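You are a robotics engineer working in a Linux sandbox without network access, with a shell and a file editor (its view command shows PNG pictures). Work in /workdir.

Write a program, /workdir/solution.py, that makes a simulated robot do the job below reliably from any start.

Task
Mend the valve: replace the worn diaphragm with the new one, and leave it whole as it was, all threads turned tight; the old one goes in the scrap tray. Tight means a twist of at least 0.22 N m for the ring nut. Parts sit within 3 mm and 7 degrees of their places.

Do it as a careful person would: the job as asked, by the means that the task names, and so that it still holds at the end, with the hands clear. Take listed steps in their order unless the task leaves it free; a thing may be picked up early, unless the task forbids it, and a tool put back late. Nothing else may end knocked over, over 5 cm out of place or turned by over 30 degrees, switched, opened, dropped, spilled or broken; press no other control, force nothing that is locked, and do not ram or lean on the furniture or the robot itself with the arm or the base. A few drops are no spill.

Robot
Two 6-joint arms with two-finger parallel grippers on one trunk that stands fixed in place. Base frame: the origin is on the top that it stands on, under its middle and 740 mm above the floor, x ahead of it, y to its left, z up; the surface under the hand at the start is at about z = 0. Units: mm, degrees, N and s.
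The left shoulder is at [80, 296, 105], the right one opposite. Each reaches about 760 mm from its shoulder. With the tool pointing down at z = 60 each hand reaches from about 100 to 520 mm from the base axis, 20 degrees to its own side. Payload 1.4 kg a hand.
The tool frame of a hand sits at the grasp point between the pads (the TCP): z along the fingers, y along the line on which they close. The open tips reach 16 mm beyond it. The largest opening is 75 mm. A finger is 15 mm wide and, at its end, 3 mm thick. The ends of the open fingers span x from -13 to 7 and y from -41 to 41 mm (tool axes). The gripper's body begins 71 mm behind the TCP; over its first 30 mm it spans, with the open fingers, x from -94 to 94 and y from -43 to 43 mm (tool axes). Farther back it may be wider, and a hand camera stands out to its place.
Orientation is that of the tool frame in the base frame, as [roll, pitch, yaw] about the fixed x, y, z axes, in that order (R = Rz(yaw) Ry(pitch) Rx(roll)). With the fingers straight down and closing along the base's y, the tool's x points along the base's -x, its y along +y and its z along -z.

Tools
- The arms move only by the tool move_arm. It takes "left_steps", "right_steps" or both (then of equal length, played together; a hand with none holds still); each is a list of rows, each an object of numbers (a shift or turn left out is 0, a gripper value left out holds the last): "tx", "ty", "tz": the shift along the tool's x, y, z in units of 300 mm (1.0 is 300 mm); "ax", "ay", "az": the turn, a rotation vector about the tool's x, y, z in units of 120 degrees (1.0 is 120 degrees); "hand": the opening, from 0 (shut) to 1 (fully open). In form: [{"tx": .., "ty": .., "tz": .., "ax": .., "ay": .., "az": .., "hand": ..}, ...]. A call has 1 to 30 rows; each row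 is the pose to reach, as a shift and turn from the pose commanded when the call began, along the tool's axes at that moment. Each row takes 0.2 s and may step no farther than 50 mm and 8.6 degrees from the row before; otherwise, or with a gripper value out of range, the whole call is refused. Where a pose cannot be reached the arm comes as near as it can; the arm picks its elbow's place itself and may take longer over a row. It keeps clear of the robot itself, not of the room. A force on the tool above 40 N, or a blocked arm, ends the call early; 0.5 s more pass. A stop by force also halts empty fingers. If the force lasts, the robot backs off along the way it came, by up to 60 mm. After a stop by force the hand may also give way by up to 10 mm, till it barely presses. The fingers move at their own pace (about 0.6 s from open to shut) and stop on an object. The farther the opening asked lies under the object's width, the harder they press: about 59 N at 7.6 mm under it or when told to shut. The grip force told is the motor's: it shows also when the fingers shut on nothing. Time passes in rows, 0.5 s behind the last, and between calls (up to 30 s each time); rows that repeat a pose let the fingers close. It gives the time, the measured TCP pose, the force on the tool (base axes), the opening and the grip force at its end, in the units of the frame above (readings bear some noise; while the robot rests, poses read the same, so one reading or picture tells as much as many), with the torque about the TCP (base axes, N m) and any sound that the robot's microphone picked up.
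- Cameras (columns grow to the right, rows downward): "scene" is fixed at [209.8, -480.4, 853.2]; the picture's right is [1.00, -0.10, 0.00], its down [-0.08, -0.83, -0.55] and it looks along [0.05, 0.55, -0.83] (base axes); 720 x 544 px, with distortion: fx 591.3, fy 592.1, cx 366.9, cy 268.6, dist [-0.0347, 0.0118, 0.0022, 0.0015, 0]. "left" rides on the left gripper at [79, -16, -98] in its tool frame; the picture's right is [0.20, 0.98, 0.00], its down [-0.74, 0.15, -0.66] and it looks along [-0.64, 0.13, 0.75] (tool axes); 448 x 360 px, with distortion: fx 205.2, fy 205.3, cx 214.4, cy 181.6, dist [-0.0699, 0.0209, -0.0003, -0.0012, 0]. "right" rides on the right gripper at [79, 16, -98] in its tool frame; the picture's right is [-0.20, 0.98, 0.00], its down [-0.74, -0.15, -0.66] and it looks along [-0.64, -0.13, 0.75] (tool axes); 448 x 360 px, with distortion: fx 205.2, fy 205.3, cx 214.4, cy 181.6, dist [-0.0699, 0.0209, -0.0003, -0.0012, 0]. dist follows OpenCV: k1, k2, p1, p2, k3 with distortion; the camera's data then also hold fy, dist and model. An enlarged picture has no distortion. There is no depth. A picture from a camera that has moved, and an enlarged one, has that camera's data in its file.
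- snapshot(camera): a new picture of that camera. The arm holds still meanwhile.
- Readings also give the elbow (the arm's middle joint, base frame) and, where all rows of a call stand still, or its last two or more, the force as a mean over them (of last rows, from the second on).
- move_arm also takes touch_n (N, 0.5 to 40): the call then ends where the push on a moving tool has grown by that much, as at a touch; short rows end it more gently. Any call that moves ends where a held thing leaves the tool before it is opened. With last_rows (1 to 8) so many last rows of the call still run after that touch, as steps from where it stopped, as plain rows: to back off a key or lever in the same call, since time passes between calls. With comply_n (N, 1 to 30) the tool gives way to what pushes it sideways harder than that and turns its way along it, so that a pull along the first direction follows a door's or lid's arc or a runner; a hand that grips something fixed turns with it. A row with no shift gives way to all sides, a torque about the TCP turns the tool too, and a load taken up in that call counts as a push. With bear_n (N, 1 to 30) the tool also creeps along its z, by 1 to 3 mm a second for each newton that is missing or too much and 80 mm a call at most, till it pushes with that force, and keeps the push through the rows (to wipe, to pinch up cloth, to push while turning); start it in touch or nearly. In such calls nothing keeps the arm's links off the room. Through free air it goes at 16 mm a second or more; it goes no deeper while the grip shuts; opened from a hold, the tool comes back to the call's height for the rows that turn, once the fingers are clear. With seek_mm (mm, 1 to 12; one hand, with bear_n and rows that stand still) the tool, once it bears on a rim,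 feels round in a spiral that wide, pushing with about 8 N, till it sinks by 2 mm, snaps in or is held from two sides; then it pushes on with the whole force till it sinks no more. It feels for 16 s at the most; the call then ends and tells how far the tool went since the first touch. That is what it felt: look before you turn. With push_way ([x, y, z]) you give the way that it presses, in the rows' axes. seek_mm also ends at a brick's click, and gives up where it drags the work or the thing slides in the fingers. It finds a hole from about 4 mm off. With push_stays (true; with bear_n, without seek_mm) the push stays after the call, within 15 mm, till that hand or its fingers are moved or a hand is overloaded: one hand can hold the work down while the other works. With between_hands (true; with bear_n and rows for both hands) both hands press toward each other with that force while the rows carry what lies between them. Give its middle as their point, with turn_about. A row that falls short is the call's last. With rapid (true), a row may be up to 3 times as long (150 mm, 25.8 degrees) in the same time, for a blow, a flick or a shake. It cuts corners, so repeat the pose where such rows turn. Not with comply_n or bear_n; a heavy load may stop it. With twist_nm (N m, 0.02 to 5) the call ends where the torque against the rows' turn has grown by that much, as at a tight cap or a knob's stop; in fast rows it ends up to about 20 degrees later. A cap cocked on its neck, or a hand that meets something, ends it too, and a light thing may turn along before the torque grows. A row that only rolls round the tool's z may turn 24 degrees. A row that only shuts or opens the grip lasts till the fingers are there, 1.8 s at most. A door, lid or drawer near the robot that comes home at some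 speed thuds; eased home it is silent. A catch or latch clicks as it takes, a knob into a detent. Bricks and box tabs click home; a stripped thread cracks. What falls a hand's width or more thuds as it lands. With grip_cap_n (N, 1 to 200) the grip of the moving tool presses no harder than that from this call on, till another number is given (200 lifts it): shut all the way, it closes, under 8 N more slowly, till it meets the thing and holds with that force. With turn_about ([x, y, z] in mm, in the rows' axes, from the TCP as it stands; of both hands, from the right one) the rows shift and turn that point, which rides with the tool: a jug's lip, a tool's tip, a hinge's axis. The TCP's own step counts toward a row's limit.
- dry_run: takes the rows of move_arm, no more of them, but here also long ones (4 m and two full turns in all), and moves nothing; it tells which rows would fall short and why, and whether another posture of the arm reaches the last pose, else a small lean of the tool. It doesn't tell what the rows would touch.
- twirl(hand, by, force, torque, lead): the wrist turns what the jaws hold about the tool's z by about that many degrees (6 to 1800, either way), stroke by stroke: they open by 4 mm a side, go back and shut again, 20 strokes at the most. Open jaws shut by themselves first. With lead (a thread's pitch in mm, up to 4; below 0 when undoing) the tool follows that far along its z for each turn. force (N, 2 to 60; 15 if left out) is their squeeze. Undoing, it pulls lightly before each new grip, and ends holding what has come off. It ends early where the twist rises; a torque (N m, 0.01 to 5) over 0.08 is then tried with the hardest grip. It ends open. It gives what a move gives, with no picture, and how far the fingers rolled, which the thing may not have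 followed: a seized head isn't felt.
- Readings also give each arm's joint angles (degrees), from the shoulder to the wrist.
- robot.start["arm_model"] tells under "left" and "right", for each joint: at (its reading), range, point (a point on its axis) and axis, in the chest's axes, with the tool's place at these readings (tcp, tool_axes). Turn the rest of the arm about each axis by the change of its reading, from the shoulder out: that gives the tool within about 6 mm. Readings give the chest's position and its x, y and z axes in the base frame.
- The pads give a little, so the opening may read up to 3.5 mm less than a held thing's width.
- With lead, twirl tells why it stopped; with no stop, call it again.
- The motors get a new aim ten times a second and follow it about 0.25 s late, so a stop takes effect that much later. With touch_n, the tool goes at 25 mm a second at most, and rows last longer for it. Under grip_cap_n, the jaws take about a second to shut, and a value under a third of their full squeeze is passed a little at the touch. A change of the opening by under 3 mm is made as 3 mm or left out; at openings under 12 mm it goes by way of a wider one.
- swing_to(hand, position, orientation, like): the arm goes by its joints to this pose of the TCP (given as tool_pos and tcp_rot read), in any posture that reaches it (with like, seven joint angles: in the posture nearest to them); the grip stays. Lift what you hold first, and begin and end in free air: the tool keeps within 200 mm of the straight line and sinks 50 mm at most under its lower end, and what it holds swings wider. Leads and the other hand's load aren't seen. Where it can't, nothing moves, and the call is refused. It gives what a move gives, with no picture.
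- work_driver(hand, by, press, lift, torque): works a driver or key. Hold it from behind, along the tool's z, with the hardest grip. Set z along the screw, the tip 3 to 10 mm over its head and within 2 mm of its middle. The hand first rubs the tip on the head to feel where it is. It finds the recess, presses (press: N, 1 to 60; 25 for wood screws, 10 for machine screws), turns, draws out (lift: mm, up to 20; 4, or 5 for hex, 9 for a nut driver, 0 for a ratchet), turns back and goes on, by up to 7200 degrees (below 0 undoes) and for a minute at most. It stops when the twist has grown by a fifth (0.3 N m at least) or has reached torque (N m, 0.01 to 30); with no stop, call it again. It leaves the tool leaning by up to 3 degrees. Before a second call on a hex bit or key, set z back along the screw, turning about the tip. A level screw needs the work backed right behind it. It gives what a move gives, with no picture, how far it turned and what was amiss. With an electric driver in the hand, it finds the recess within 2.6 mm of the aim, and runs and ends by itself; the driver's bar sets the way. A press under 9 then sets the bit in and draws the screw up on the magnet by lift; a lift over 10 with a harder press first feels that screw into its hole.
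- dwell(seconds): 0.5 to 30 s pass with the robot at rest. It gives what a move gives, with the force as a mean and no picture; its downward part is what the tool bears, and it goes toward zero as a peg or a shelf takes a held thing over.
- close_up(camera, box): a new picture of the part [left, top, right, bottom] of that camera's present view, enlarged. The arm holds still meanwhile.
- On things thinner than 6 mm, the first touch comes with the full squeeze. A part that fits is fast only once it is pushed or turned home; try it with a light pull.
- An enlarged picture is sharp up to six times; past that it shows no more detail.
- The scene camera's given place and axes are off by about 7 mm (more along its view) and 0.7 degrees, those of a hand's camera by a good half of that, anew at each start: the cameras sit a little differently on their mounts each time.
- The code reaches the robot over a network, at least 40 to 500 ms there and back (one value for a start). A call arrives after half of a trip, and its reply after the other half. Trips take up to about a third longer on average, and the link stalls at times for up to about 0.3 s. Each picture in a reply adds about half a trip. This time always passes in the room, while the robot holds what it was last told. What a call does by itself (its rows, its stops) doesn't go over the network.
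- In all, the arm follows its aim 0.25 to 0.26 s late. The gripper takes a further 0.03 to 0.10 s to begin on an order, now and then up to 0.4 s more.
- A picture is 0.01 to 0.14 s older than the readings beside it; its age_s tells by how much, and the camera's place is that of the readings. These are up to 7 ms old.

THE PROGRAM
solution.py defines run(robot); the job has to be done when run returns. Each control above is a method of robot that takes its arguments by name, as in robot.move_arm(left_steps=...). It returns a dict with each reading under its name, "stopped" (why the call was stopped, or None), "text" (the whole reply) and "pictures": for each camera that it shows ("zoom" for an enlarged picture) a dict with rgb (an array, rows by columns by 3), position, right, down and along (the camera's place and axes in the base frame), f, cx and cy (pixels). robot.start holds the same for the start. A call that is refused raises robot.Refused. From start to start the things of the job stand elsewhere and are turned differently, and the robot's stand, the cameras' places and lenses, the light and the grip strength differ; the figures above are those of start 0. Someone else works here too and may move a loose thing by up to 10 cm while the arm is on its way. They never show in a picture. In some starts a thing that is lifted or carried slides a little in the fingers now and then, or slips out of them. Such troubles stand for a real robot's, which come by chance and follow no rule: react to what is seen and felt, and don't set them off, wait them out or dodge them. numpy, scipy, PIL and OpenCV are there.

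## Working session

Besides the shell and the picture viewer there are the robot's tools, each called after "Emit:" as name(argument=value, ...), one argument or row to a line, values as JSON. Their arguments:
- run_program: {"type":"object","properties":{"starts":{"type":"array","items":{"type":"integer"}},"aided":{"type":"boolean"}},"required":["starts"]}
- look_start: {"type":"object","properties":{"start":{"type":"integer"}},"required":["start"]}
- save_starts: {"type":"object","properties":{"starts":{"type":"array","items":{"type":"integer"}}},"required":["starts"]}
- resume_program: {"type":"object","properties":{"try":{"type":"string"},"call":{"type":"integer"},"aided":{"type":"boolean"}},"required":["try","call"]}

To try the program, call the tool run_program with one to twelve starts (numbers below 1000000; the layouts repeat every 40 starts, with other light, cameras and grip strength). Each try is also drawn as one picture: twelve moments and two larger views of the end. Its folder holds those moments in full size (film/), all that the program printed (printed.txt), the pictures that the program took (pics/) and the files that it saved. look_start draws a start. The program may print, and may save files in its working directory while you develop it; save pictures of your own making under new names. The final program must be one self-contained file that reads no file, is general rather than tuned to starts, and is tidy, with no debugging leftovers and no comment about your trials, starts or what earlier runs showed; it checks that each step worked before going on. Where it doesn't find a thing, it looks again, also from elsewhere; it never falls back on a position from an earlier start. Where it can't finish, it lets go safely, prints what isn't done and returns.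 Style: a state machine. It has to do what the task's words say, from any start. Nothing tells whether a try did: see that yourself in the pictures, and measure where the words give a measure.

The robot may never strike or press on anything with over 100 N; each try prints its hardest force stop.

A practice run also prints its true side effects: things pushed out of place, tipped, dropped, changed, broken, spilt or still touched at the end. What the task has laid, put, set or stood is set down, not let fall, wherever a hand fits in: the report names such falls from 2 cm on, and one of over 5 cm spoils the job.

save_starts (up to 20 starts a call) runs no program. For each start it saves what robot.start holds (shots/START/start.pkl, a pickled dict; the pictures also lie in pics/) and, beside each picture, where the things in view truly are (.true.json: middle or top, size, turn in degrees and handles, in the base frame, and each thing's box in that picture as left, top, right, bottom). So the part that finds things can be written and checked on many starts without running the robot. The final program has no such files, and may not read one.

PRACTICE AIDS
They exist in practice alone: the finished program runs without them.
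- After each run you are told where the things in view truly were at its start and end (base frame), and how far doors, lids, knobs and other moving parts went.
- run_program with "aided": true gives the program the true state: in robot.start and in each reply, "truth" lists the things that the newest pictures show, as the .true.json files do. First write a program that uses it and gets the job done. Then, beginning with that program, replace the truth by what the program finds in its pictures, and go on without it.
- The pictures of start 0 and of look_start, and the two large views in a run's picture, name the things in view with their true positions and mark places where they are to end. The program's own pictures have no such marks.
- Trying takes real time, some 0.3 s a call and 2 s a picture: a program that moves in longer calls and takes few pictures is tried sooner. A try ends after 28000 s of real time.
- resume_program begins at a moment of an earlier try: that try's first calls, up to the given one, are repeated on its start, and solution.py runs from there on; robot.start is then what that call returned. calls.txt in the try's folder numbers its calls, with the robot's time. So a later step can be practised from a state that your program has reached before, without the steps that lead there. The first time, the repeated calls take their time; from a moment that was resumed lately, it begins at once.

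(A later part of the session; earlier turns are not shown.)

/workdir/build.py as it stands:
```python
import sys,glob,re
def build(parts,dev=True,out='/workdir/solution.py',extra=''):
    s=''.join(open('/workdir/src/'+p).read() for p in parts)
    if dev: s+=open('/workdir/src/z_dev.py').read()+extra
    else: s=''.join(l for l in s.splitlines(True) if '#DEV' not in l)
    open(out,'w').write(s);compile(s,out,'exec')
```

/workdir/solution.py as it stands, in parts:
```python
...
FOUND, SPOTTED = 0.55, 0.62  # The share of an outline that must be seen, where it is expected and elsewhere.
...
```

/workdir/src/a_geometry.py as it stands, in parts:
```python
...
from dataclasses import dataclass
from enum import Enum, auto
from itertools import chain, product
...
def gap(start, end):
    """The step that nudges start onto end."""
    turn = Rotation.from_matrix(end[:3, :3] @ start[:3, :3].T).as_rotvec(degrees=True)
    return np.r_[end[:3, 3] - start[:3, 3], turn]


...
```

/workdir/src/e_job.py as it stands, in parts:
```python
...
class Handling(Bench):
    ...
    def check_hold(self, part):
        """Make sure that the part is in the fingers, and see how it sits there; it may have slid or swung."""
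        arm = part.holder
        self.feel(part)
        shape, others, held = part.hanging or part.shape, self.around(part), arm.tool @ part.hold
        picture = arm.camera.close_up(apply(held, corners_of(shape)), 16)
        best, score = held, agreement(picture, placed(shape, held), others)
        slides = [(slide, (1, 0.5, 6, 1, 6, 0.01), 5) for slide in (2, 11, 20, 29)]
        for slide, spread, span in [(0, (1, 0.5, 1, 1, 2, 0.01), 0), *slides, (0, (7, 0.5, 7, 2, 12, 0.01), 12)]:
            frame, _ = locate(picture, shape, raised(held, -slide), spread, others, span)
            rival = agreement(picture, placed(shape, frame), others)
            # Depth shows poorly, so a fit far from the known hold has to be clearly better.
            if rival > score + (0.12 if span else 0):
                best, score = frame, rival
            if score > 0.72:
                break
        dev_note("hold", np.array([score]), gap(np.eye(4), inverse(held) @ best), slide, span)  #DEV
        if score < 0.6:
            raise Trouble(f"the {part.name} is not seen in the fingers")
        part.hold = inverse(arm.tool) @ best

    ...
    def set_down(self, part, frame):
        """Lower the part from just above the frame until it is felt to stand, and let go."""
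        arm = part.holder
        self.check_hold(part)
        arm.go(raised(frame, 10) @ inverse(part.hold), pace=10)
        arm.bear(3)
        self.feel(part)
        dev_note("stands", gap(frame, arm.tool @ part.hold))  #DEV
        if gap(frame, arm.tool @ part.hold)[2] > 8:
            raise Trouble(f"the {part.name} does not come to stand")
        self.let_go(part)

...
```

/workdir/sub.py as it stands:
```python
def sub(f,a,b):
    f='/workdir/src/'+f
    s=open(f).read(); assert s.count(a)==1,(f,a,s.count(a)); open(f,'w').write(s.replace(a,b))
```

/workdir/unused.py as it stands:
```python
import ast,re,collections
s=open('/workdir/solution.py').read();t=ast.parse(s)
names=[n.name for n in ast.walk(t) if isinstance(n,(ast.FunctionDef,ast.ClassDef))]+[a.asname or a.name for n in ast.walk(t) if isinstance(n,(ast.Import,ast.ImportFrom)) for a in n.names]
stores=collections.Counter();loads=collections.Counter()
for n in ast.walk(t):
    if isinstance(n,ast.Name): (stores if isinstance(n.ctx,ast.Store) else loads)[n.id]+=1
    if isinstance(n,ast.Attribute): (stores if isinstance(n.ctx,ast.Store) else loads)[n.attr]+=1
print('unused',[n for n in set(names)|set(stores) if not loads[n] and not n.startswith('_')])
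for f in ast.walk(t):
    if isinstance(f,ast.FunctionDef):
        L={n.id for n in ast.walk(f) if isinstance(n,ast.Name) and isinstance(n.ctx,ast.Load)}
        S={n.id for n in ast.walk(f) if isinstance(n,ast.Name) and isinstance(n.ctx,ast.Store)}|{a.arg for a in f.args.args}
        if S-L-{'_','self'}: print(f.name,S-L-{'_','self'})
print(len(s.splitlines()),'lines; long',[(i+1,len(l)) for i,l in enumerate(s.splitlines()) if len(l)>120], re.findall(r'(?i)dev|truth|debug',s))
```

```bash
cd /workdir && cat src/c_arm.py
```

```text
# ----------------------------------------------------------------------------------- arms

FULL_OPENING = 75
LEAN = 15  # Leaning outward by this much, the hand reaches higher and its camera sees more.


class Arm:
    """One arm with its camera. Poses given to it are true ones; error maps its readings to those."""

    def __init__(self, robot, side):
        self.robot, self.side, self.reading = robot, side, robot.start
        model = robot.start["arm_model"][side]
        chest = np.array(robot.start["chest position"])
        turning = [i for i, axis in enumerate(model["axis"]) if length(axis) > 0.5]
        self.axes = np.array(model["axis"], float)[turning]
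        self.axes /= np.linalg.norm(self.axes, axis=1, keepdims=True)
        self.pivots = np.array(model["point"])[turning] + chest
        self.limits = (np.array(model["range"]) - np.array(model["at"])[:, None])[turning]
        self.rest = pose(np.array(model["tcp"]) + chest,
                         Rotation.from_matrix(np.array(model["tool_axes"]).T).as_rotvec(degrees=True))
        self.base = self.pivots[0, :2]
        self.foot = lathe([(72, 0), (72, 165)], "dark", self.base, 16)
        self.outward = np.sign(self.base[1])
        self.home = self.lookout(55 * self.outward)
        self.aim = self.read()
        self.error = np.zeros(6)
        self.gripped = None  # The opening at which the fingers took hold.
        self.eye = Camera(robot, side)
        self.mount = inverse(self.read()) @ self.eye.place

    # ---- what the readings tell

    def read(self):
        turn = Rotation.from_euler("xyz", self.reading[self.side + "_tcp_rot"], degrees=True)
        return pose(self.reading[self.side + "_tool_pos"], turn.as_rotvec(degrees=True))

    @property
    def opening(self):
        return self.reading[self.side + "_gripper_width"]

    @property
    def pinching(self):
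        """Whether the fingers press on something."""
        return self.reading[self.side + "_finger_force"] > 3 and self.opening > 6

    @property
    def holding(self):
        """Whether they still press on what they gripped."""
        return self.gripped is not None and self.pinching and abs(self.opening - self.gripped) < 2.5

    @property
    def twist(self):
        return self.reading[self.side + "_torque"][2]

    def heading(self, place):
        return bearing(np.asarray(place)[:2] - self.base)

    @property
    def wrist(self):
        """How far the hand is rolled out of the arm's plane, clockwise from above."""
        tool = self.tool
        return (self.heading(tool[:3, 3]) - bearing(tool[:3, 1]) + 270) % 360 - 180

    def lookout(self, heading):
        """A pose drawn back and high, from which the camera overlooks the mat."""
        return pose((*self.base, 0), (0, 0, heading)) @ tool_pose((190, 0, 190), 0, LEAN)

    def plane(self, frame):
        """Turns a step from the axes of the arm's plane, in which the error is kept, to the base's."""
        return np.kron(np.eye(2), pose(turn=(0, 0, self.heading(frame[:3, 3])))[:3, :3])

    @property
    def tool(self):
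        read = self.read()
        return nudge(read, self.plane(read) @ self.error)

    @tool.setter
    def tool(self, true):
        read = self.read()
        self.error = self.plane(read).T @ gap(read, true)

    def as_read(self, frame):
        return nudge(frame, -self.plane(frame) @ self.error)

    @property
    def camera(self):
        self.eye.place = self.tool @ self.mount
        return self.eye

    def fingers(self):
        return placed(finger_shape(self.opening), self.tool)

    def calibrate(self):
        """Find how the camera truly sits, by the finger tips that it sees. Returns whether it saw them."""
        shape = finger_shape(self.opening)
        picture = self.camera.close_up(apply(self.tool, corners_of(shape)), 9)
        guesses = [pose(depth * picture.place[:3, 2]) @ self.tool for depth in (0, -6, 6, -12, 12)]
        frames = [locate(picture, shape, guess, (5, 5, 5, 0.3, 0.3, 0.3), span=8)[0] for guess in guesses]
        scores = [agreement(picture, placed(shape, frame), ()) for frame in frames]
        dev_note("calibrate", np.array(scores), gap(np.eye(4), inverse(self.tool) @ frames[np.argmax(scores)]))  #DEV
        if max(scores) > 0.8:
            self.mount = inverse(frames[np.argmax(scores)]) @ self.tool @ self.mount
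        return max(scores) > 0.8

    # ---- kinematics

    def room(self, frame):
        """Degrees left to the nearest joint limit at this pose; negative if it is out of reach."""
        goal, weights = self.as_read(frame), np.array([1, 1, 1, 3.5, 3.5, 3.5])
        angles = np.zeros(len(self.axes))
        angles[0] = (self.heading(goal[:3, 3]) - self.heading(self.rest[:3, 3])) * self.axes[0, 2]
        for _ in range(25):
            link, axes, pivots = np.eye(4), [], []
            for axis, pivot, angle in zip(self.axes, self.pivots, angles):
                axes.append(link[:3, :3] @ axis)
                pivots.append(apply(link, pivot))
                link = link @ nudge(np.eye(4), np.r_[0, 0, 0, axis * angle], pivot)
            tool = link @ self.rest
            miss = gap(tool, goal) * weights
            if length(miss) < 0.5:
                return float(np.minimum(angles - self.limits[:, 0], self.limits[:, 1] - angles).min())
            slopes = np.c_[np.radians(np.cross(axes, tool[:3, 3] - pivots)), axes].T * weights[:, None]
            change = np.linalg.solve(slopes.T @ slopes + 0.01 * np.eye(len(angles)), slopes.T @ miss)
            angles += change * min(1, 30 / abs(change).max())
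        return -90.0

    def can_go(self, *frames):
        """Whether the robot finds a way through these poses that keeps the arm clear of itself."""
        rows = [self.row(self.as_read(frame)) for frame in frames]
        return "fall short" not in self.robot.dry_run(**{self.side + "_steps": rows})["text"]

    # ---- motion

    def row(self, aim, opening=None):
        step = gap(np.eye(4), inverse(self.aim) @ aim) / (300, 300, 300, 120, 120, 120)
        row = dict(zip(("tx", "ty", "tz", "ax", "ay", "az"), map(float, step)))
        return row if opening is None else {**row, "hand": min(opening / FULL_OPENING, 1.0)}

    def send(self, rows, aim, **options):
        """Play rows that end at the aim. The arm may fall short, so the aim is kept near the reading."""
        self.reading = self.robot.move_arm(**{self.side + "_steps": rows}, **options)
        lag = gap(self.read(), aim)
        dev_move(self, rows, options, lag)  #DEV
        lag *= np.repeat([3 / max(3, length(lag[:3])), 1 / max(1, length(lag[3:]))], 3)
        self.aim = nudge(self.read(), lag)
        if self.gripped is not None and not self.holding:
            self.gripped = None
            return "its hold is lost"
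        return self.reading["stopped"]

    def steer(self, aims, pace=40, opening=None, **options):
        """Move through the aims at so many mm a row. Returns why the arm was stopped, if it was."""
        path, last = [], self.aim
        for aim in aims:
            step = gap(last, aim)
            count = max(1, int(np.ceil(max(length(step[:3]) / pace, length(step[3:]) / 7))))
            path += [nudge(last, step * (k + 1) / count) for k in range(count)]
            last = aim
        for first in range(0, len(path), 24):
            part = path[first:first + 24]
            stopped = self.send([self.row(aim, opening) for aim in part], part[-1], **options)
            if stopped or length(gap(self.read(), part[-1])[:3]) > 32:
                return stopped or "fell short"
        return None

    def go(self, *frames, **options):
        """Move through poses in free air."""
        self.check(self.steer([self.as_read(frame) for frame in frames], **options))

    def check(self, stopped):
        if stopped:
            raise Trouble(f"the {self.side} arm was stopped: {stopped}")

    def shift(self, step, **options):
        """Move the aim by a step, so that the joints' lag stays as it is."""
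        return self.steer([nudge(self.aim, np.asarray(step, float))], **options)

    def settle(self, goal, tolerances, point=np.eye(4), tries=3, detour=(0, 0, 0)):
        """Bring a frame that rides with the tool to the goal, within tolerances sideways and in height.

        The joints stick, but they lag alike when they come from the same side. So a fine
        correction comes in from a detour (outward, across, up), taken only along the axes that are off.
        """
        for attempt in range(tries):
            frame = self.tool @ point
            plane, miss = self.plane(frame), gap(frame, goal)
            outward, across, up = abs(plane.T @ miss)[:3] > np.repeat(tolerances, (2, 1))
            askew = length(miss[3:5]) > 2
            if not (outward or across or up or askew):
                return
            axes = np.array([outward or up or askew, across or askew, outward or up or askew])
            step = plane.T @ miss * np.r_[axes, askew, askew, 0] * (1 if attempt < 2 else 0.7)
            aim = nudge(self.aim, plane @ step, frame[:3, 3])
            aside = pose(plane[:3, :3] @ (axes * detour)) @ aim
            self.check(self.steer([aside, aside, aim] if np.any(detour) else [aim], pace=10))

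    def glide(self, goal, point=np.eye(4), **options):
        """Take a frame that rides with the tool straight up or down, making up for its drift on the way."""
        strides = int(abs(gap(self.tool @ point, goal)[2]) / 22) + 1
        for left in range(strides, 0, -1):
            step = gap(self.tool @ point, goal) * (0.7, 0.7, 1 / left, 0, 0, 0)
            height = self.aim[2, 3] + step[2]
            stopped = self.shift(step, pace=4, **options)
            if stopped or abs(self.read()[2, 3] - height) > 13:
                return stopped or "held back"
        return None

    def bear(self, force):
        """Creep down, for a few centimetres at most, until the tool presses with this force."""
        down = [-float(axis) for axis in self.tool[2, :3]]
        self.check(self.send([self.row(self.aim)] * 10, self.aim, bear_n=force, push_way=down))

    def roll(self, angle, pace=22, **options):
        """Turn about the tool's z, clockwise from above, at so many degrees a row."""
        count = int(abs(angle) / pace) + 1
        rows = [{"az": angle * (k + 1) / count / 120} for k in range(count)]
        return self.send(rows, self.aim @ pose(turn=(0, 0, angle)), **options)

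    def grip(self, force):
        self.send([self.row(self.aim, 0)], self.aim, grip_cap_n=force)
        self.gripped = self.opening

    def open(self, opening):
        self.gripped = None
        self.send([self.row(self.aim, opening)], self.aim)
```

```bash
cd /workdir && cat src/d_bench.py; cat mk.py
```

```text
# ------------------------------------------------------------------------------ the things

@dataclass(eq=False)
class Thing:
    """Something to be found by its colour. Its frame lies in the middle of its foot."""
    name: str
    shape: list
    colour: str
    turns: tuple = (0,)  # The turns about its z that are tried when it is sought.
    frame: np.ndarray = None
    seated: bool = False  # Whether it sits in the valve.

    @property
    def twirl(self):
        """How far its turn about z is left free in a fit."""
        return 15 if len(self.turns) > 1 else 0.01

    @property
    def top(self):
        return max(s.corners[:, 2].max() for s in self.shape)

    def solids(self):
        return [] if self.frame is None else placed(self.shape, self.frame)


@dataclass(eq=False)
class Part(Thing):
    """A part of the valve, or the parts that are carried together."""
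    width: float = 0  # Between the fingers.
    opening: float = 0  # Of the fingers, to pass over it.
    slack: float = 16  # By how much the fingers open to let it go.
    grip: float = 0  # Height of the grasp above its foot.
    seat: float = 0  # Height of its foot in the valve.
    entry: float = 0  # Height of its foot when it has just come clear of the valve.
    hanging: list = None  # Its shape in the air, where that differs.
    holder: Arm = None
    hold: np.ndarray = None  # Its frame in the holder's tool frame.

    @property
    def hover(self):
        """How far above the grasp the finger tips are well clear of it."""
        return self.top + 40 - self.grip

    @property
    def slid(self):
        """Whether it hangs too low in the fingers to be carried safely."""
        return inverse(self.hold)[2, 3] > self.grip + 5

    def fills(self, arm):
        return arm.holding and abs(arm.opening - self.width) < 4

    def planned_hold(self, lean):
        return inverse(tool_pose((-3, 0, self.grip), 0, lean))

    def solids(self):
        return placed(self.hanging or self.shape, self.holder.tool @ self.hold) if self.holder else super().solids()


def diaphragm(name, colour):
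    return Part(name, diaphragm_shape(colour), colour, width=13.5, opening=30, slack=9, grip=27, seat=62, entry=70)


class Obstacles:
    """Solids as the upright prisms that hold them."""

    def __init__(self, solids):
        self.prisms = [(ConvexHull(s.corners[:, :2]).equations, s.corners[:, 2].max()) for s in solids]

    def gaps(self, points):
        """How far each point lies beside and above each prism."""
        beside = [(points[:, :2] @ edges[:, :2].T + edges[:, 2]).max(axis=1) for edges, _ in self.prisms]
        return np.array(beside), np.array([points[:, 2] - top for _, top in self.prisms])

    def clearance(self, points):
        return np.maximum(*self.gaps(points)).min()

    def lift(self, points):
        """How far the points must rise to pass well over everything near them."""
        beside, above = self.gaps(points)
        return np.max(18 - above[beside < 25], initial=0)


# ------------------------------------------------------------------------------- the bench

FOUND, SPOTTED = 0.55, 0.62  # The share of an outline that must be seen, where it is expected and elsewhere.
CELL = 10
CELLS = np.stack(np.meshgrid(np.arange(0, 600, CELL), np.arange(-650, 650, CELL), 0), axis=-1)[:, :, 0]


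class Bench:
    """What is known of the things on the mat, and how the arms get about among them."""

    def __init__(self, robot):
        self.arms = [Arm(robot, "left"), Arm(robot, "right")]
        self.scene = Camera(robot, "scene")
        self.body = Thing("valve body", BODY, "steel")
        self.tray = Thing("scrap tray", TRAY, "brass", turns=tuple(range(0, 180, 30)))
        self.worn, self.new = diaphragm("worn diaphragm", "brown"), diaphragm("new diaphragm", "white")
        self.piston = Part("piston", PISTON + placed(SPRING, pose((0, 0, 22))), "brass",
                           width=27.5, opening=50, grip=19, seat=76, entry=88)
        self.cylinder = Part("air cylinder", CYLINDER + NUT, "blue", width=36.5, opening=66, grip=40, seat=70,
                             entry=133, hanging=CYLINDER + placed(NUT, pose((0, 0, NUT_TIGHT - 70))))
        self.parts = [self.worn, self.new, self.piston, self.cylinder]
        self.bare = np.zeros(CELLS.shape[:2], bool)
        self.fitter = None  # The arm that works at the valve.

    def load(self, arm):
        return next((part for part in self.parts if part.holder is arm), None)

    def solids(self, *but):
        return [s for thing in (self.body, self.tray, *self.parts) if thing not in but for s in thing.solids()]

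    def obstacles(self, *but):
        """The things and the robot's stand, but for these things and the feet of these arms."""
        return Obstacles(self.solids(*but) + [TRUNK] + [arm.foot for arm in self.arms if arm not in but])

    def around(self, thing):
        """Everything else that a picture of the thing may show."""
        return self.solids(thing) + [s for arm in self.arms for s in arm.fingers()]

    def in_valve(self, height):
        """The frame on the valve's axis at this height."""
        place = self.body.frame[:2, 3]
        return pose((*place, height), (0, 0, self.fitter.heading(place)))

    def seat(self, part):
        part.frame, part.seated, part.holder = self.in_valve(part.seat), True, None

    # ---- finding things

    def measure(self, camera, shape, guess, spread, others, span=0):
        """The shape's pose in a close-up of where it should be; None if it is not seen there."""
        picture = camera.close_up(apply(guess, corners_of(shape)), 6 + span)
        found, score = locate(picture, shape, guess, spread, others, span) if picture else (None, 0)
        return found if score > FOUND else None

    def sight(self, arm, doubt=1):
        """Correct the arm's readings by a look at the valve's body."""
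        for doubt in (doubt, 3 * doubt):
            found = self.measure(arm.camera, BODY, self.body.frame, np.repeat((3, 1), 3) * doubt,
                                 self.around(self.body), span=4 * doubt)
            if found is not None:
                arm.tool = self.body.frame @ inverse(found) @ arm.tool
                return
        raise Trouble("the valve is not seen")

    def spot(self, camera, thing, picture=None, doubt=1):
        """Seek the thing all over the camera's view. Returns whether it was found."""
        picture, others = picture or camera.snapshot(), self.around(thing)
        spread = np.r_[np.array([15, 15, 4, 1.5, 1.5]) * doubt, thing.twirl]
        span = 10 + np.ptp(corners_of(thing.shape), axis=0).max() / 8
        for place in patches(picture, thing.shape, thing.colour, others)[:3]:
            guesses = [pose(place, (0, 0, turn)) for turn in thing.turns]
            zoom = camera.close_up(np.vstack([apply(guess, corners_of(thing.shape)) for guess in guesses]), span)
            fits = [locate(zoom, thing.shape, guess, spread, others, span) for guess in guesses if zoom]
            frame, score = max(fits, key=lambda fit: fit[1], default=(None, 0))
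            dev_spot(camera, thing, place, frame, score)  #DEV
            if score > SPOTTED:
                thing.frame = frame
                return True
        return False

    def sweep(self):
        """The hands' cameras, each when it has come to its next point of view."""
        for arm in sorted(self.arms, key=lambda arm: self.load(arm) is not None):
            for swing in (-60, -5, 50):
                self.travel(arm, arm.lookout(swing * arm.outward))
                yield arm.camera

    def seek(self, thing, doubt=1):
        """Seek the thing from all points of view. Returns whether it was found."""
        return any(self.spot(camera, thing, doubt=doubt) for camera in chain([self.scene], self.sweep(), [self.scene]))

    def search(self, thing, doubt=1):
        if not self.seek(thing, doubt):
            raise Trouble(f"the {thing.name} is not found")

    def find_valve(self):
        """Find the whole valve, choose the arm for it, and level both arms' readings by it."""
        self.body.frame = None
        for part in self.parts:
            part.frame = None
        shape = BODY + placed(self.cylinder.hanging, pose((0, 0, self.cylinder.seat)))
        valve = Thing("valve", shape, "blue", turns=tuple(range(0, 180, 30)))
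        self.search(valve, doubt=3)
        place = valve.frame[:2, 3]
        self.arms.sort(key=lambda arm: length(place - arm.base))
        self.fitter = self.arms[0]
        for arm in reversed(self.arms):
            self.travel(arm, arm.lookout(arm.heading(place)))
            if self.spot(arm.camera, valve, doubt=3):
                tip = np.degrees(np.cross(valve.frame[:3, 2], (0, 0, 1)))
                level = upright(nudge(valve.frame, np.r_[0, 0, 0, tip], arm.tool[:3, 3]))
                arm.tool = level @ inverse(valve.frame) @ arm.tool
            elif arm is self.fitter:
                raise Trouble("the valve is not seen from close by")
        self.body.frame = level
        for part in (self.worn, self.piston, self.cylinder):
            self.seat(part)

    def survey(self):
        """Note from all points of view where the mat is bare, and find the tray and the new diaphragm."""
        for camera in self.sweep():
            picture = camera.snapshot()
            self.bare |= picture.shows_mat(CELLS)
            for thing in (self.tray, self.new):
                if thing.frame is None:
                    self.spot(camera, thing, picture)
        for thing in (self.tray, self.new):
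            if thing.frame is None:
                self.search(thing, doubt=2)

    # ---- choosing poses and ways

    def stance(self, arm, part, hold, place, *but):
        """The best frame for the part to stand in at this place while it is held like this, or None."""
        obstacles, hand = self.obstacles(part, *but), hand_points(part.opening)
        sight_line = np.linspace((0, 0, 12), apply(inverse(hold), arm.mount[:3, 3]), 12)[1:]

        def cost(roll):
            frame = pose(place, (0, 0, arm.heading(place) + roll))
            clearance = obstacles.clearance(apply(frame @ inverse(hold), hand))
            return abs(roll) / 10 - min(clearance, 22) - min(obstacles.clearance(apply(frame, sight_line)), 14)

        frames = (pose(place, (0, 0, arm.heading(place) + roll)) for roll in sorted(range(-80, 81, 20), key=cost))
        return next((frame for frame in frames if self.has_room(arm, part, hold, frame, *but)), None)

    def has_room(self, arm, part, hold, frame, *but):
        """Whether the hand can come down on the part in this frame. Close to the arm's foot, the robot is asked."""
        high, low = (raised(frame, height) @ inverse(hold) for height in (part.hover + 15, 0))
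        hand = apply(low, hand_points(part.opening))
        if self.obstacles(part, arm, *but).clearance(hand) < 3 or min(arm.room(high), arm.room(low)) < 4:
            return False
        closer = pose(arm.plane(low)[:3, :3] @ (-7, 0, 0))
        return (Obstacles([arm.foot]).clearance(hand) > 3
                or arm.can_go(*self.way(arm, high)[1::2], closer @ high, closer @ low))

    def fitting(self, arm, part, hold):
        """The part's frame on its seat, if it can be worked there while it is held like this; else None."""
        heights = (part.seat, part.entry + 12)
        if arm is self.fitter and all(arm.room(self.in_valve(z) @ inverse(hold)) > 1 for z in heights):
            return self.in_valve(part.seat)
        return None

    def free_spot(self, part, takers):
        """A frame on the bare mat where the part can be set down, and taken up again by these arms."""
        arm, cells = part.holder, CELLS.reshape(-1, 3)
        apart = self.obstacles(part).gaps(cells)[0].min(axis=0)
        known = ndimage.median_filter(self.bare, 3) | (apart < 35).reshape(self.bare.shape)
        room = ndimage.distance_transform_edt(np.pad(known, 1))[1:-1, 1:-1] * CELL
        bare = room.ravel()
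        merit = np.minimum(apart, 100) - 0.2 * np.linalg.norm(cells - (arm.tool @ part.hold)[:3, 3], axis=1)
        for user in {arm, *takers}:
            outward = cells[:, :2] - user.base
            reach = np.linalg.norm(outward, axis=1)
            merit -= np.maximum(235 - reach, 0) + 0.3 * np.maximum(reach - 310, 0) + 2 * np.maximum(reach - 460, 0)
            # The gripper's body overhangs the spot on its outward side.
            beyond = (cells[:, :2] - cells[0, :2] + 45 * outward / np.maximum(reach, 1)[:, None]) / CELL
            bare = np.minimum(bare, ndimage.map_coordinates(room, beyond.T[::-1], order=1) - 15)
        merit += np.minimum(bare, 80)
        merit[(bare < 40) | (apart < 45)] = -np.inf
        for index in np.argsort(-merit)[:120:3]:
            frame = self.stance(arm, part, part.hold, cells[index]) if np.isfinite(merit[index]) else None
            if frame is not None and all(self.stance(taker, part, part.planned_hold(LEAN), cells[index]) is not None
                                         for taker in takers):
                return frame
        raise Trouble(f"there is no free spot for the {part.name}")

    def way(self, arm, goal):
        """Poses along the straight line to the goal, but wide of the arm's base and over what is in between.

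        A part is carried as low as that allows.
        """
        start, part = arm.tool, self.load(arm)
        points = hand_points(arm.opening)
        if part:
            points = np.vstack([points, apply(inverse(start), corners_of(part.solids()))[::4]])
        obstacles = self.obstacles(part, arm)
        ends = [end[:3, 3] - (*arm.base, 0) for end in (start, goal)]
        radii, distance = [length(end[:2]) for end in ends], length(ends[1] - ends[0])
        first, last = (pose(turn=(0, 0, -bearing(end))) @ frame for end, frame in zip(ends, (start, goal)))
        frames = []
        for share in np.linspace(0, 1, 3 + int(distance / 22)):
            place = ends[0] + share * (ends[1] - ends[0])
            frame = nudge(first, share * gap(first, last))
            height = min(start[2, 3], goal[2, 3]) if part and 0 < share < 1 else place[2]
            nearest = min(230, max(radii), radii[0] + share * distance, radii[1] + (1 - share) * distance)
            frame[:3, 3] = max(length(place[:2]), nearest), 0, height
            frames.append(pose((*arm.base, 0), (0, 0, bearing(place))) @ frame)
        heights = np.array([frame[2, 3] + obstacles.lift(apply(frame, points)) for frame in frames])
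        heights = np.minimum(np.maximum.accumulate(heights), np.maximum.accumulate(heights[::-1])[::-1])
        heights = np.maximum(heights, np.r_[heights[:1], heights[:-1]].clip(max=heights[1:].max()))
        return [raised(frame, height - frame[2, 3]) for frame, height in zip(frames, heights)]

    def travel(self, arm, goal, opening=None):
        """Take the hand through free air to the goal, with the other arm out of its way."""
        self.go_home(*(other for other in self.arms if other is not arm))
        self.cross(arm, goal, opening)

    def cross(self, arm, goal, opening=None):
        first, *way = self.way(arm, goal)
        if first[2, 3] > arm.tool[2, 3] + 8:
            arm.go(first, pace=20)
        arm.go(*way, opening=opening)
        if way[-1][2, 3] > goal[2, 3] + 5:
            arm.go(goal, pace=20)

    def go_home(self, *arms):
        for arm in arms:
            if length(gap(arm.tool, arm.home)[:3]) > 40:
                self.cross(arm, arm.home)
"""mk.py [final] [stop=STATE] [resume=run/stateNNNN.pkl] [nodraw] [extra=file]"""
import sys,base64,re
from build import build
P=['a_geometry.py','b_vision.py','c_arm.py','d_bench.py','e_job.py']
extra=''
for a in sys.argv[1:]:
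    k,_,v=a.partition('=')
    if k=='stop': extra+='\nDEV["stop"]=%r\n'%v
    if k=='nodraw': extra+='\nDEV["draw"]=False\n'
    if k=='extra': extra+=open(v).read()
    if k=='resume': extra+='\nDEV["resume"]=%r\nDEV["from"]=%d\n'%(base64.b64encode(open(v,'rb').read()).decode(),int(re.search(r'state(\d+)',v)[1]))
build(P,dev='final' not in sys.argv,extra=extra)
```

View /workdir/runs/033_start286/fit092_check_hold.jpg

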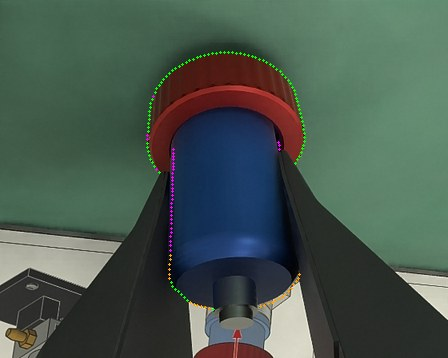

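```bash
cd /workdir && cat > /tmp/t.py <<'E'
from sub import sub
sub('a_geometry.py','from enum import Enum, auto','from enum import Enum')
sub('e_job.py','if score < 0.6:','if score < FOUND:')
sub('e_job.py','if gap(frame, arm.tool @ part.hold)[2] > 8:','if gap(frame, arm.tool @ part.hold)[2] > 10:')
E
PYTHONPATH=. python3 /tmp/t.py && python3 mk.py final && python3 unused.py; wc -l solution.py; grep -n "DEV\|dev_\|truth\|open(" solution.py; awk 'length>120' solution.py | wc -l; python3 -m py_compile solution.py && echo ok; cp solution.py final_v1.py
```

```text
unused []
1499 lines; long [] []
1499 solution.py
688:    def open(self, opening):
1118:        arm.open(part.width + part.slack)
1227:        arm.open(arm.opening + 14)
1308:            arm.open(self.OPENING)
0
ok
```

Emit:
run_program(
  starts=[400,401,402,403,404,405,406,407,408,409,410,411],
  aided=false,
)

```text
start 400: the program ran to its end; ended at 566 s after 333 calls; force stops 0; side effects: none; picture: runs/034_start400/film.png
truly, at the start (base frame, mm): new diaphragm middle [318.0, 217.0, 13.0], turned -49.0 degrees; air cylinder middle [310.0, 100.0, 107.0], turned -90.0 degrees; ring nut middle [310.0, 100.0, 72.0], turned -90.0 degrees; scrap tray top [370.0, -230.0, 4.0], turned -90.0 degrees; scrap tray middle [370.0, -230.0, 16.0], turned -90.0 degrees; leaflet middle [528.0, 212.0, 133.0], turned -71.0 degrees
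truly, at the end (base frame, mm): air cylinder middle [309.0, 100.0, 107.0], turned -91.0 degrees; ring nut middle [310.0, 100.0, 72.0], turned -60.0 degrees; worn diaphragm middle [373.0, -229.0, 17.0], turned 170.0 degrees; scrap tray top [370.0, -230.0, 4.0], turned -90.0 degrees; scrap tray middle [370.0, -230.0, 16.0], turned -90.0 degrees; leaflet middle [528.0, 212.0, 133.0], turned -71.0 degrees
Done: things found
Done: ring nut undone
Done: air cylinder taken off
Done: piston and spring taken out
Done: worn diaphragm in the scrap tray
Done: new diaphragm fitted
Done: piston fitted
Done: spring in place
Done: air cylinder fitted
Done: ring nut tight
Done: hands clear

start 401: the program ran to its end; ended at 588 s after 323 calls; force stops 0; side effects: none; picture: runs/034_start401/film.png
truly, at the start (base frame, mm): new diaphragm middle [240.0, -72.0, 13.0], turned -49.0 degrees; air cylinder middle [310.0, 100.0, 107.0], turned -90.0 degrees; ring nut middle [310.0, 100.0, 72.0], turned -90.0 degrees; scrap tray top [309.0, -184.0, 4.0], turned -15.0 degrees; scrap tray middle [309.0, -184.0, 16.0], turned -15.0 degrees; leaflet middle [638.0, -16.0, 133.0], turned -103.0 degrees
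truly, at the end (base frame, mm): air cylinder middle [310.0, 99.0, 107.0], turned -88.0 degrees; ring nut middle [310.0, 100.0, 72.0], turned -57.0 degrees; worn diaphragm middle [310.0, -189.0, 17.0], turned -113.0 degrees; scrap tray top [309.0, -184.0, 4.0], turned -15.0 degrees; scrap tray middle [309.0, -184.0, 16.0], turned -15.0 degrees
Done: things found
Done: ring nut undone
Done: air cylinder taken off
Done: piston and spring taken out
Done: worn diaphragm in the scrap tray
Done: new diaphragm fitted
Done: piston fitted
Done: spring in place
Done: air cylinder fitted
Done: ring nut tight
Done: hands clear

start 402: the program ran to its end; ended at 442 s after 314 calls; force stops 0; side effects: none; picture: runs/034_start402/film.png
truly, at the start (base frame, mm): new diaphragm middle [424.0, -264.0, 13.0], turned 122.0 degrees; air cylinder middle [310.0, -150.0, 107.0], turned -90.0 degrees; ring nut middle [310.0, -150.0, 72.0], turned -90.0 degrees; scrap tray top [370.0, -480.0, 4.0], turned -90.0 degrees; scrap tray middle [370.0, -480.0, 16.0], turned -90.0 degrees; leaflet middle [617.0, -185.0, 133.0], turned -86.0 degrees
truly, at the end (base frame, mm): air cylinder middle [311.0, -150.0, 107.0], turned -90.0 degrees; ring nut middle [310.0, -150.0, 72.0], turned -65.0 degrees; worn diaphragm middle [372.0, -483.0, 17.0], turned -151.0 degrees; scrap tray top [370.0, -480.0, 4.0], turned -90.0 degrees; scrap tray middle [370.0, -480.0, 16.0], turned -90.0 degrees
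Done: things found
Done: ring nut undone
Done: air cylinder taken off
Done: piston and spring taken out
Done: worn diaphragm in the scrap tray
Done: new diaphragm fitted
Done: piston fitted
Done: spring in place
Done: air cylinder fitted
Done: ring nut tight
Done: hands clear

start 403: the program ran to its end; ended at 520 s after 336 calls; force stops 0; side effects: none; picture: runs/034_start403/film.png
truly, at the start (base frame, mm): new diaphragm middle [217.0, -481.0, 13.0], turned -56.0 degrees; air cylinder middle [260.0, -200.0, 107.0], turned -90.0 degrees; ring nut middle [260.0, -200.0, 72.0], turned -90.0 degrees; scrap tray top [303.0, -357.0, 4.0], turned 147.0 degrees; scrap tray middle [303.0, -357.0, 16.0], turned 147.0 degrees; leaflet middle [537.0, -268.0, 133.0], turned -90.0 degrees
truly, at the end (base frame, mm): air cylinder middle [260.0, -200.0, 107.0], turned -94.0 degrees; ring nut middle [260.0, -200.0, 72.0], turned -67.0 degrees; worn diaphragm middle [304.0, -358.0, 17.0], turned -129.0 degrees; scrap tray top [303.0, -357.0, 4.0], turned 147.0 degrees; scrap tray middle [303.0, -357.0, 16.0], turned 147.0 degrees; leaflet middle [537.0, -268.0, 133.0], turned -90.0 degrees
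Done: things found
Done: ring nut undone
Done: air cylinder taken off
Done: piston and spring taken out
Done: worn diaphragm in the scrap tray
Done: new diaphragm fitted
Done: piston fitted
Done: spring in place
Done: air cylinder fitted
Done: ring nut tight
Done: hands clear

start 404: the program ran to its end; ended at 439 s after 306 calls; force stops 0; side effects: none; picture: runs/034_start404/film.png
truly, at the start (base frame, mm): new diaphragm middle [372.0, 75.0, 13.0], turned 92.0 degrees; air cylinder middle [310.0, 200.0, 107.0], turned -90.0 degrees; ring nut middle [310.0, 200.0, 72.0], turned -90.0 degrees; scrap tray top [370.0, -130.0, 4.0], turned -90.0 degrees; scrap tray middle [370.0, -130.0, 16.0], turned -90.0 degrees; leaflet middle [568.0, 63.0, 133.0], turned -91.0 degrees
truly, at the end (base frame, mm): air cylinder middle [310.0, 199.0, 107.0], turned -93.0 degrees; ring nut middle [310.0, 200.0, 72.0], turned -61.0 degrees; worn diaphragm middle [372.0, -136.0, 17.0], turned -122.0 degrees; scrap tray top [370.0, -130.0, 4.0], turned -90.0 degrees; scrap tray middle [370.0, -130.0, 16.0], turned -90.0 degrees
Done: things found
Done: ring nut undone
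Done: air cylinder taken off
Done: piston and spring taken out
Done: worn diaphragm in the scrap tray
Done: new diaphragm fitted
Done: piston fitted
Done: spring in place
Done: air cylinder fitted
Done: ring nut tight
Done: hands clear

start 405: the program ran to its end; ended at 457 s after 327 calls; force stops 0; side effects: none; picture: runs/034_start405/film.png
truly, at the start (base frame, mm): new diaphragm middle [291.0, -360.0, 13.0], turned -79.0 degrees; air cylinder middle [310.0, -150.0, 107.0], turned -90.0 degrees; ring nut middle [310.0, -150.0, 72.0], turned -90.0 degrees; scrap tray top [370.0, -480.0, 4.0], turned -90.0 degrees; leaflet middle [519.0, -116.0, 133.0], turned -84.0 degrees; scrap tray middle [370.0, -480.0, 16.0], turned -90.0 degrees
truly, at the end (base frame, mm): air cylinder middle [311.0, -150.0, 107.0], turned -92.0 degrees; ring nut middle [310.0, -150.0, 72.0], turned -64.0 degrees; worn diaphragm middle [372.0, -483.0, 17.0], turned -152.0 degrees; scrap tray top [370.0, -480.0, 4.0], turned -90.0 degrees; scrap tray middle [370.0, -480.0, 16.0], turned -90.0 degrees
Done: things found
Done: ring nut undone
Done: air cylinder taken off
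Done: piston and spring taken out
Done: worn diaphragm in the scrap tray
Done: new diaphragm fitted
Done: piston fitted
Done: spring in place
Done: air cylinder fitted
Done: ring nut tight
Done: hands clear

start 406: the program ran to its end; ended at 584 s after 326 calls; force stops 0; side effects: none; picture: runs/034_start406/film.png
truly, at the start (base frame, mm): new diaphragm middle [173.0, -31.0, 13.0], turned -64.0 degrees; air cylinder middle [160.0, -150.0, 107.0], turned -90.0 degrees; ring nut middle [160.0, -150.0, 72.0], turned -90.0 degrees; scrap tray top [220.0, -480.0, 4.0], turned -90.0 degrees; leaflet middle [448.0, -116.0, 133.0], turned -102.0 degrees; scrap tray middle [220.0, -480.0, 16.0], turned -90.0 degrees
truly, at the end (base frame, mm): air cylinder middle [161.0, -150.0, 107.0], turned -90.0 degrees; ring nut middle [160.0, -150.0, 72.0], turned -64.0 degrees; worn diaphragm middle [218.0, -481.0, 17.0], turned 164.0 degrees; scrap tray top [220.0, -480.0, 4.0], turned -90.0 degrees; scrap tray middle [220.0, -480.0, 16.0], turned -90.0 degrees
Done: things found
Done: ring nut undone
Done: air cylinder taken off
Done: piston and spring taken out
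Done: worn diaphragm in the scrap tray
Done: new diaphragm fitted
Done: piston fitted
Done: spring in place
Done: air cylinder fitted
Done: ring nut tight
Done: hands clear

start 407: the program ran to its end; ended at 470 s after 310 calls; force stops 0; side effects: none; picture: runs/034_start407/film.png
truly, at the start (base frame, mm): new diaphragm middle [97.0, 130.0, 13.0], turned 10.0 degrees; air cylinder middle [310.0, 200.0, 107.0], turned -90.0 degrees; ring nut middle [310.0, 200.0, 72.0], turned -90.0 degrees; scrap tray top [370.0, -130.0, 4.0], turned -90.0 degrees; scrap tray middle [370.0, -130.0, 16.0], turned -90.0 degrees; leaflet middle [610.0, 89.0, 133.0], turned -95.0 degrees
truly, at the end (base frame, mm): air cylinder middle [310.0, 200.0, 107.0], turned -91.0 degrees; ring nut middle [310.0, 200.0, 72.0], turned -85.0 degrees; worn diaphragm middle [372.0, -135.0, 17.0], turned -123.0 degrees; scrap tray top [370.0, -130.0, 4.0], turned -90.0 degrees; scrap tray middle [370.0, -130.0, 16.0], turned -90.0 degrees
Done: things found
Done: ring nut undone
Done: air cylinder taken off
Done: piston and spring taken out
Done: worn diaphragm in the scrap tray
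Done: new diaphragm fitted
Done: piston fitted
Done: spring in place
Done: air cylinder fitted
Done: ring nut tight
Done: hands clear

start 408: the program ran to its end; ended at 448 s after 304 calls; force stops 0; side effects: none; picture: runs/034_start408/film.png
truly, at the start (base frame, mm): new diaphragm middle [191.0, 74.0, 13.0], turned -155.0 degrees; air cylinder middle [310.0, 0.0, 107.0], turned -90.0 degrees; ring nut middle [310.0, 0.0, 72.0], turned -90.0 degrees; scrap tray top [248.0, -173.0, 4.0], turned -171.0 degrees; scrap tray middle [248.0, -173.0, 16.0], turned -171.0 degrees; leaflet middle [536.0, -65.0, 133.0], turned -110.0 degrees
truly, at the end (base frame, mm): air cylinder middle [310.0, -1.0, 107.0], turned -91.0 degrees; ring nut middle [310.0, 0.0, 72.0], turned -61.0 degrees; scrap tray middle [248.0, -173.0, 16.0], turned -171.0 degrees
Done: things found
Done: ring nut undone
Done: air cylinder taken off
Done: piston and spring taken out
Done: worn diaphragm in the scrap tray
Done: new diaphragm fitted
Done: piston fitted
Done: spring in place
Done: air cylinder fitted
Done: ring nut tight
Done: hands clear

start 409: the program ran to its end; ended at 471 s after 320 calls; force stops 0; side effects: none; picture: runs/034_start409/film.png
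truly, at the start (base frame, mm): new diaphragm middle [285.0, -277.0, 13.0], turned 99.0 degrees; air cylinder middle [210.0, -100.0, 107.0], turned -90.0 degrees; ring nut middle [210.0, -100.0, 72.0], turned -90.0 degrees; scrap tray top [270.0, -430.0, 4.0], turned -90.0 degrees; scrap tray middle [270.0, -430.0, 16.0], turned -90.0 degrees; leaflet middle [509.0, -42.0, 133.0], turned -72.0 degrees
truly, at the end (base frame, mm): air cylinder middle [211.0, -100.0, 107.0], turned -90.0 degrees; ring nut middle [210.0, -100.0, 72.0], turned -63.0 degrees; worn diaphragm middle [272.0, -432.0, 17.0], turned -176.0 degrees; scrap tray top [270.0, -430.0, 4.0], turned -90.0 degrees; scrap tray middle [270.0, -430.0, 16.0], turned -90.0 degrees
Done: things found
Done: ring nut undone
Done: air cylinder taken off
Done: piston and spring taken out
Done: worn diaphragm in the scrap tray
Done: new diaphragm fitted
Done: piston fitted
Done: spring in place
Done: air cylinder fitted
Done: ring nut tight
Done: hands clear

start 410: the program ran to its end; ended at 540 s after 310 calls; force stops 0; side effects: none; picture: runs/034_start410/film.png
truly, at the start (base frame, mm): new diaphragm middle [290.0, -225.0, 13.0], turned 112.0 degrees; air cylinder middle [310.0, -100.0, 107.0], turned -90.0 degrees; ring nut middle [310.0, -100.0, 72.0], turned -90.0 degrees; scrap tray top [370.0, -430.0, 4.0], turned -90.0 degrees; scrap tray middle [370.0, -430.0, 16.0], turned -90.0 degrees; leaflet middle [513.0, -94.0, 133.0], turned -95.0 degrees
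truly, at the end (base frame, mm): air cylinder middle [311.0, -100.0, 107.0], turned -91.0 degrees; ring nut middle [310.0, -100.0, 72.0], turned -62.0 degrees; worn diaphragm middle [371.0, -431.0, 17.0], turned -152.0 degrees; scrap tray top [370.0, -430.0, 4.0], turned -90.0 degrees; scrap tray middle [370.0, -430.0, 16.0], turned -90.0 degrees
Done: things found
Done: ring nut undone
Done: air cylinder taken off
Done: piston and spring taken out
Done: worn diaphragm in the scrap tray
Done: new diaphragm fitted
Done: piston fitted
Done: spring in place
Done: air cylinder fitted
Done: ring nut tight
Done: hands clear

start 411: the program ran to its end; ended at 473 s after 318 calls; force stops 0; side effects: none; picture: runs/034_start411/film.png
truly, at the start (base frame, mm): new diaphragm middle [242.0, 14.0, 13.0], turned 103.0 degrees; air cylinder middle [310.0, 100.0, 107.0], turned -90.0 degrees; ring nut middle [310.0, 100.0, 72.0], turned -90.0 degrees; scrap tray top [346.0, -145.0, 4.0], turned -135.0 degrees; leaflet middle [486.0, 184.0, 133.0], turned -89.0 degrees; scrap tray middle [346.0, -145.0, 16.0], turned -135.0 degrees
truly, at the end (base frame, mm): air cylinder middle [310.0, 100.0, 107.0], turned -93.0 degrees; ring nut middle [310.0, 100.0, 72.0], turned -64.0 degrees; worn diaphragm middle [346.0, -152.0, 17.0], turned -109.0 degrees; scrap tray top [346.0, -145.0, 4.0], turned -135.0 degrees; scrap tray middle [346.0, -145.0, 16.0], turned -135.0 degrees; leaflet middle [486.0, 184.0, 133.0], turned -89.0 degrees
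Done: things found
Done: ring nut undone
Done: air cylinder taken off
Done: piston and spring taken out
Done: worn diaphragm in the scrap tray
Done: new diaphragm fitted
Done: piston fitted
Done: spring in place
Done: air cylinder fitted
Done: ring nut tight
Done: hands clear
```

View /workdir/runs/034_start408/film.png

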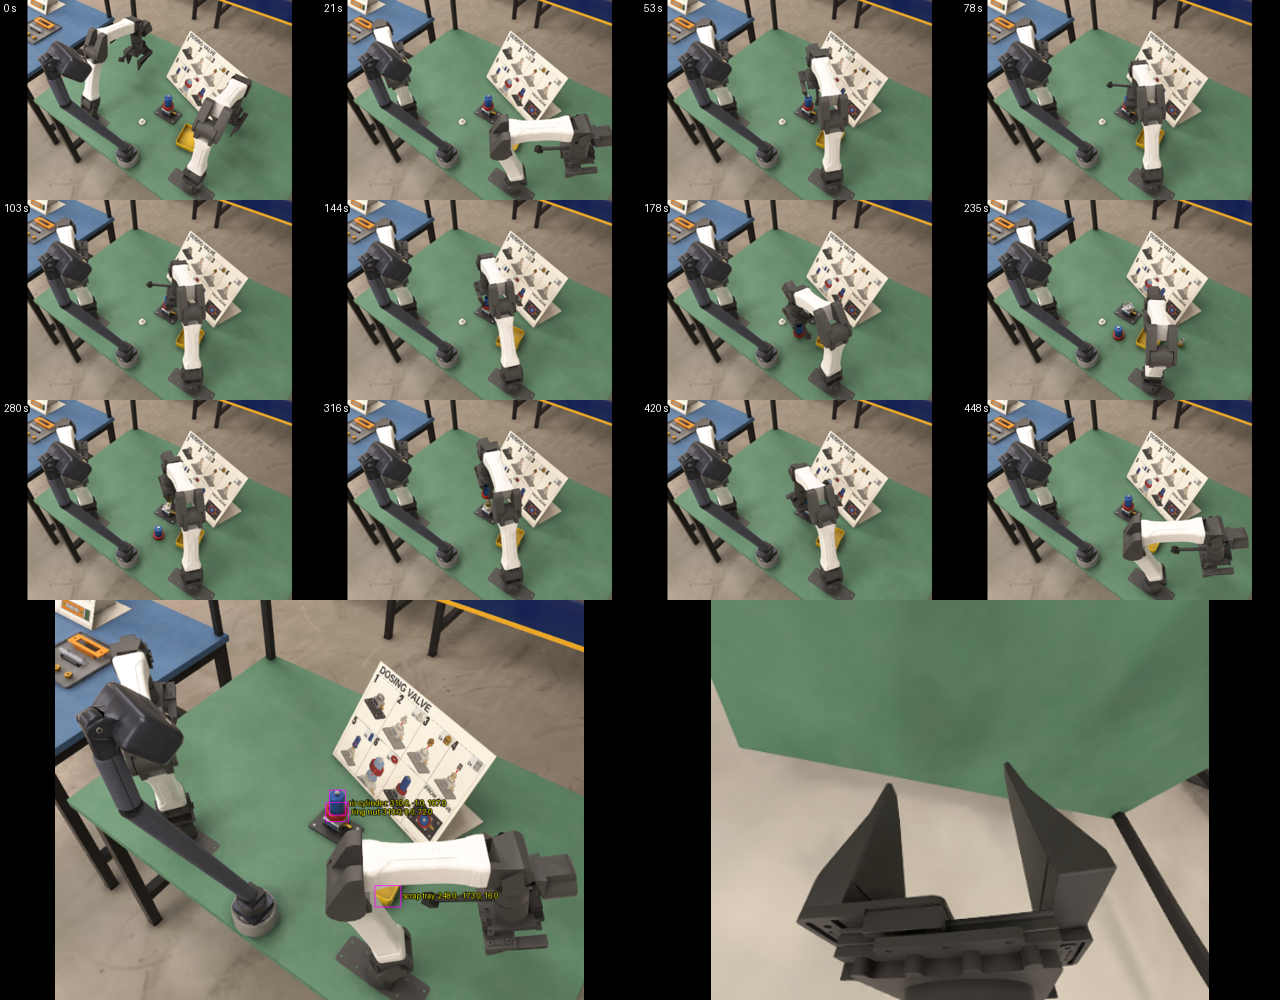

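```bash
cd /workdir; ls runs/034_start408 runs/034_start408/film; ls runs/034_start408/pics | wc -l; ls runs/034_start408/pics | tail -8; tail -30 runs/034_start408/calls.txt | cut -c1-220
```

```text
runs/034_start408:
calls.txt
film
film.png
pics
printed.txt
solution.py

runs/034_start408/film:
00_0s.png
01_21s.png
02_53s.png
03_78s.png
04_103s.png
05_144s.png
06_178s.png
07_235s.png
08_280s.png
09_316s.png
10_420s.png
11_448s.png
180
285_zoom.json
285_zoom.png
290_zoom.json
290_zoom.png
337_zoom.json
337_zoom.png
338_zoom.json
338_zoom.png
275 387.7 s move_arm
276 393.3 s move_arm
277 394.3 s move_arm
278 397.0 s move_arm
279 398.8 s move_arm
280 404.5 s move_arm
281 405.9 s move_arm
282 408.6 s move_arm
283 410.4 s move_arm
284 416.0 s move_arm
285 417.1 s move_arm
286 419.7 s move_arm
287 421.5 s move_arm
288 427.4 s move_arm
289 428.4 s move_arm
290 430.1 s move_arm
291 430.9 s move_arm
292 431.7 s move_arm
293 433.4 s move_arm
294 434.2 s move_arm
295 435.0 s move_arm
296 435.8 s move_arm
297 436.9 s move_arm
298 437.7 s move_arm
299 437.8 s close_up
300 438.2 s close_up
301 439.6 s move_arm
302 441.5 s move_arm
303 446.9 s move_arm
304 448.4 s move_arm
```

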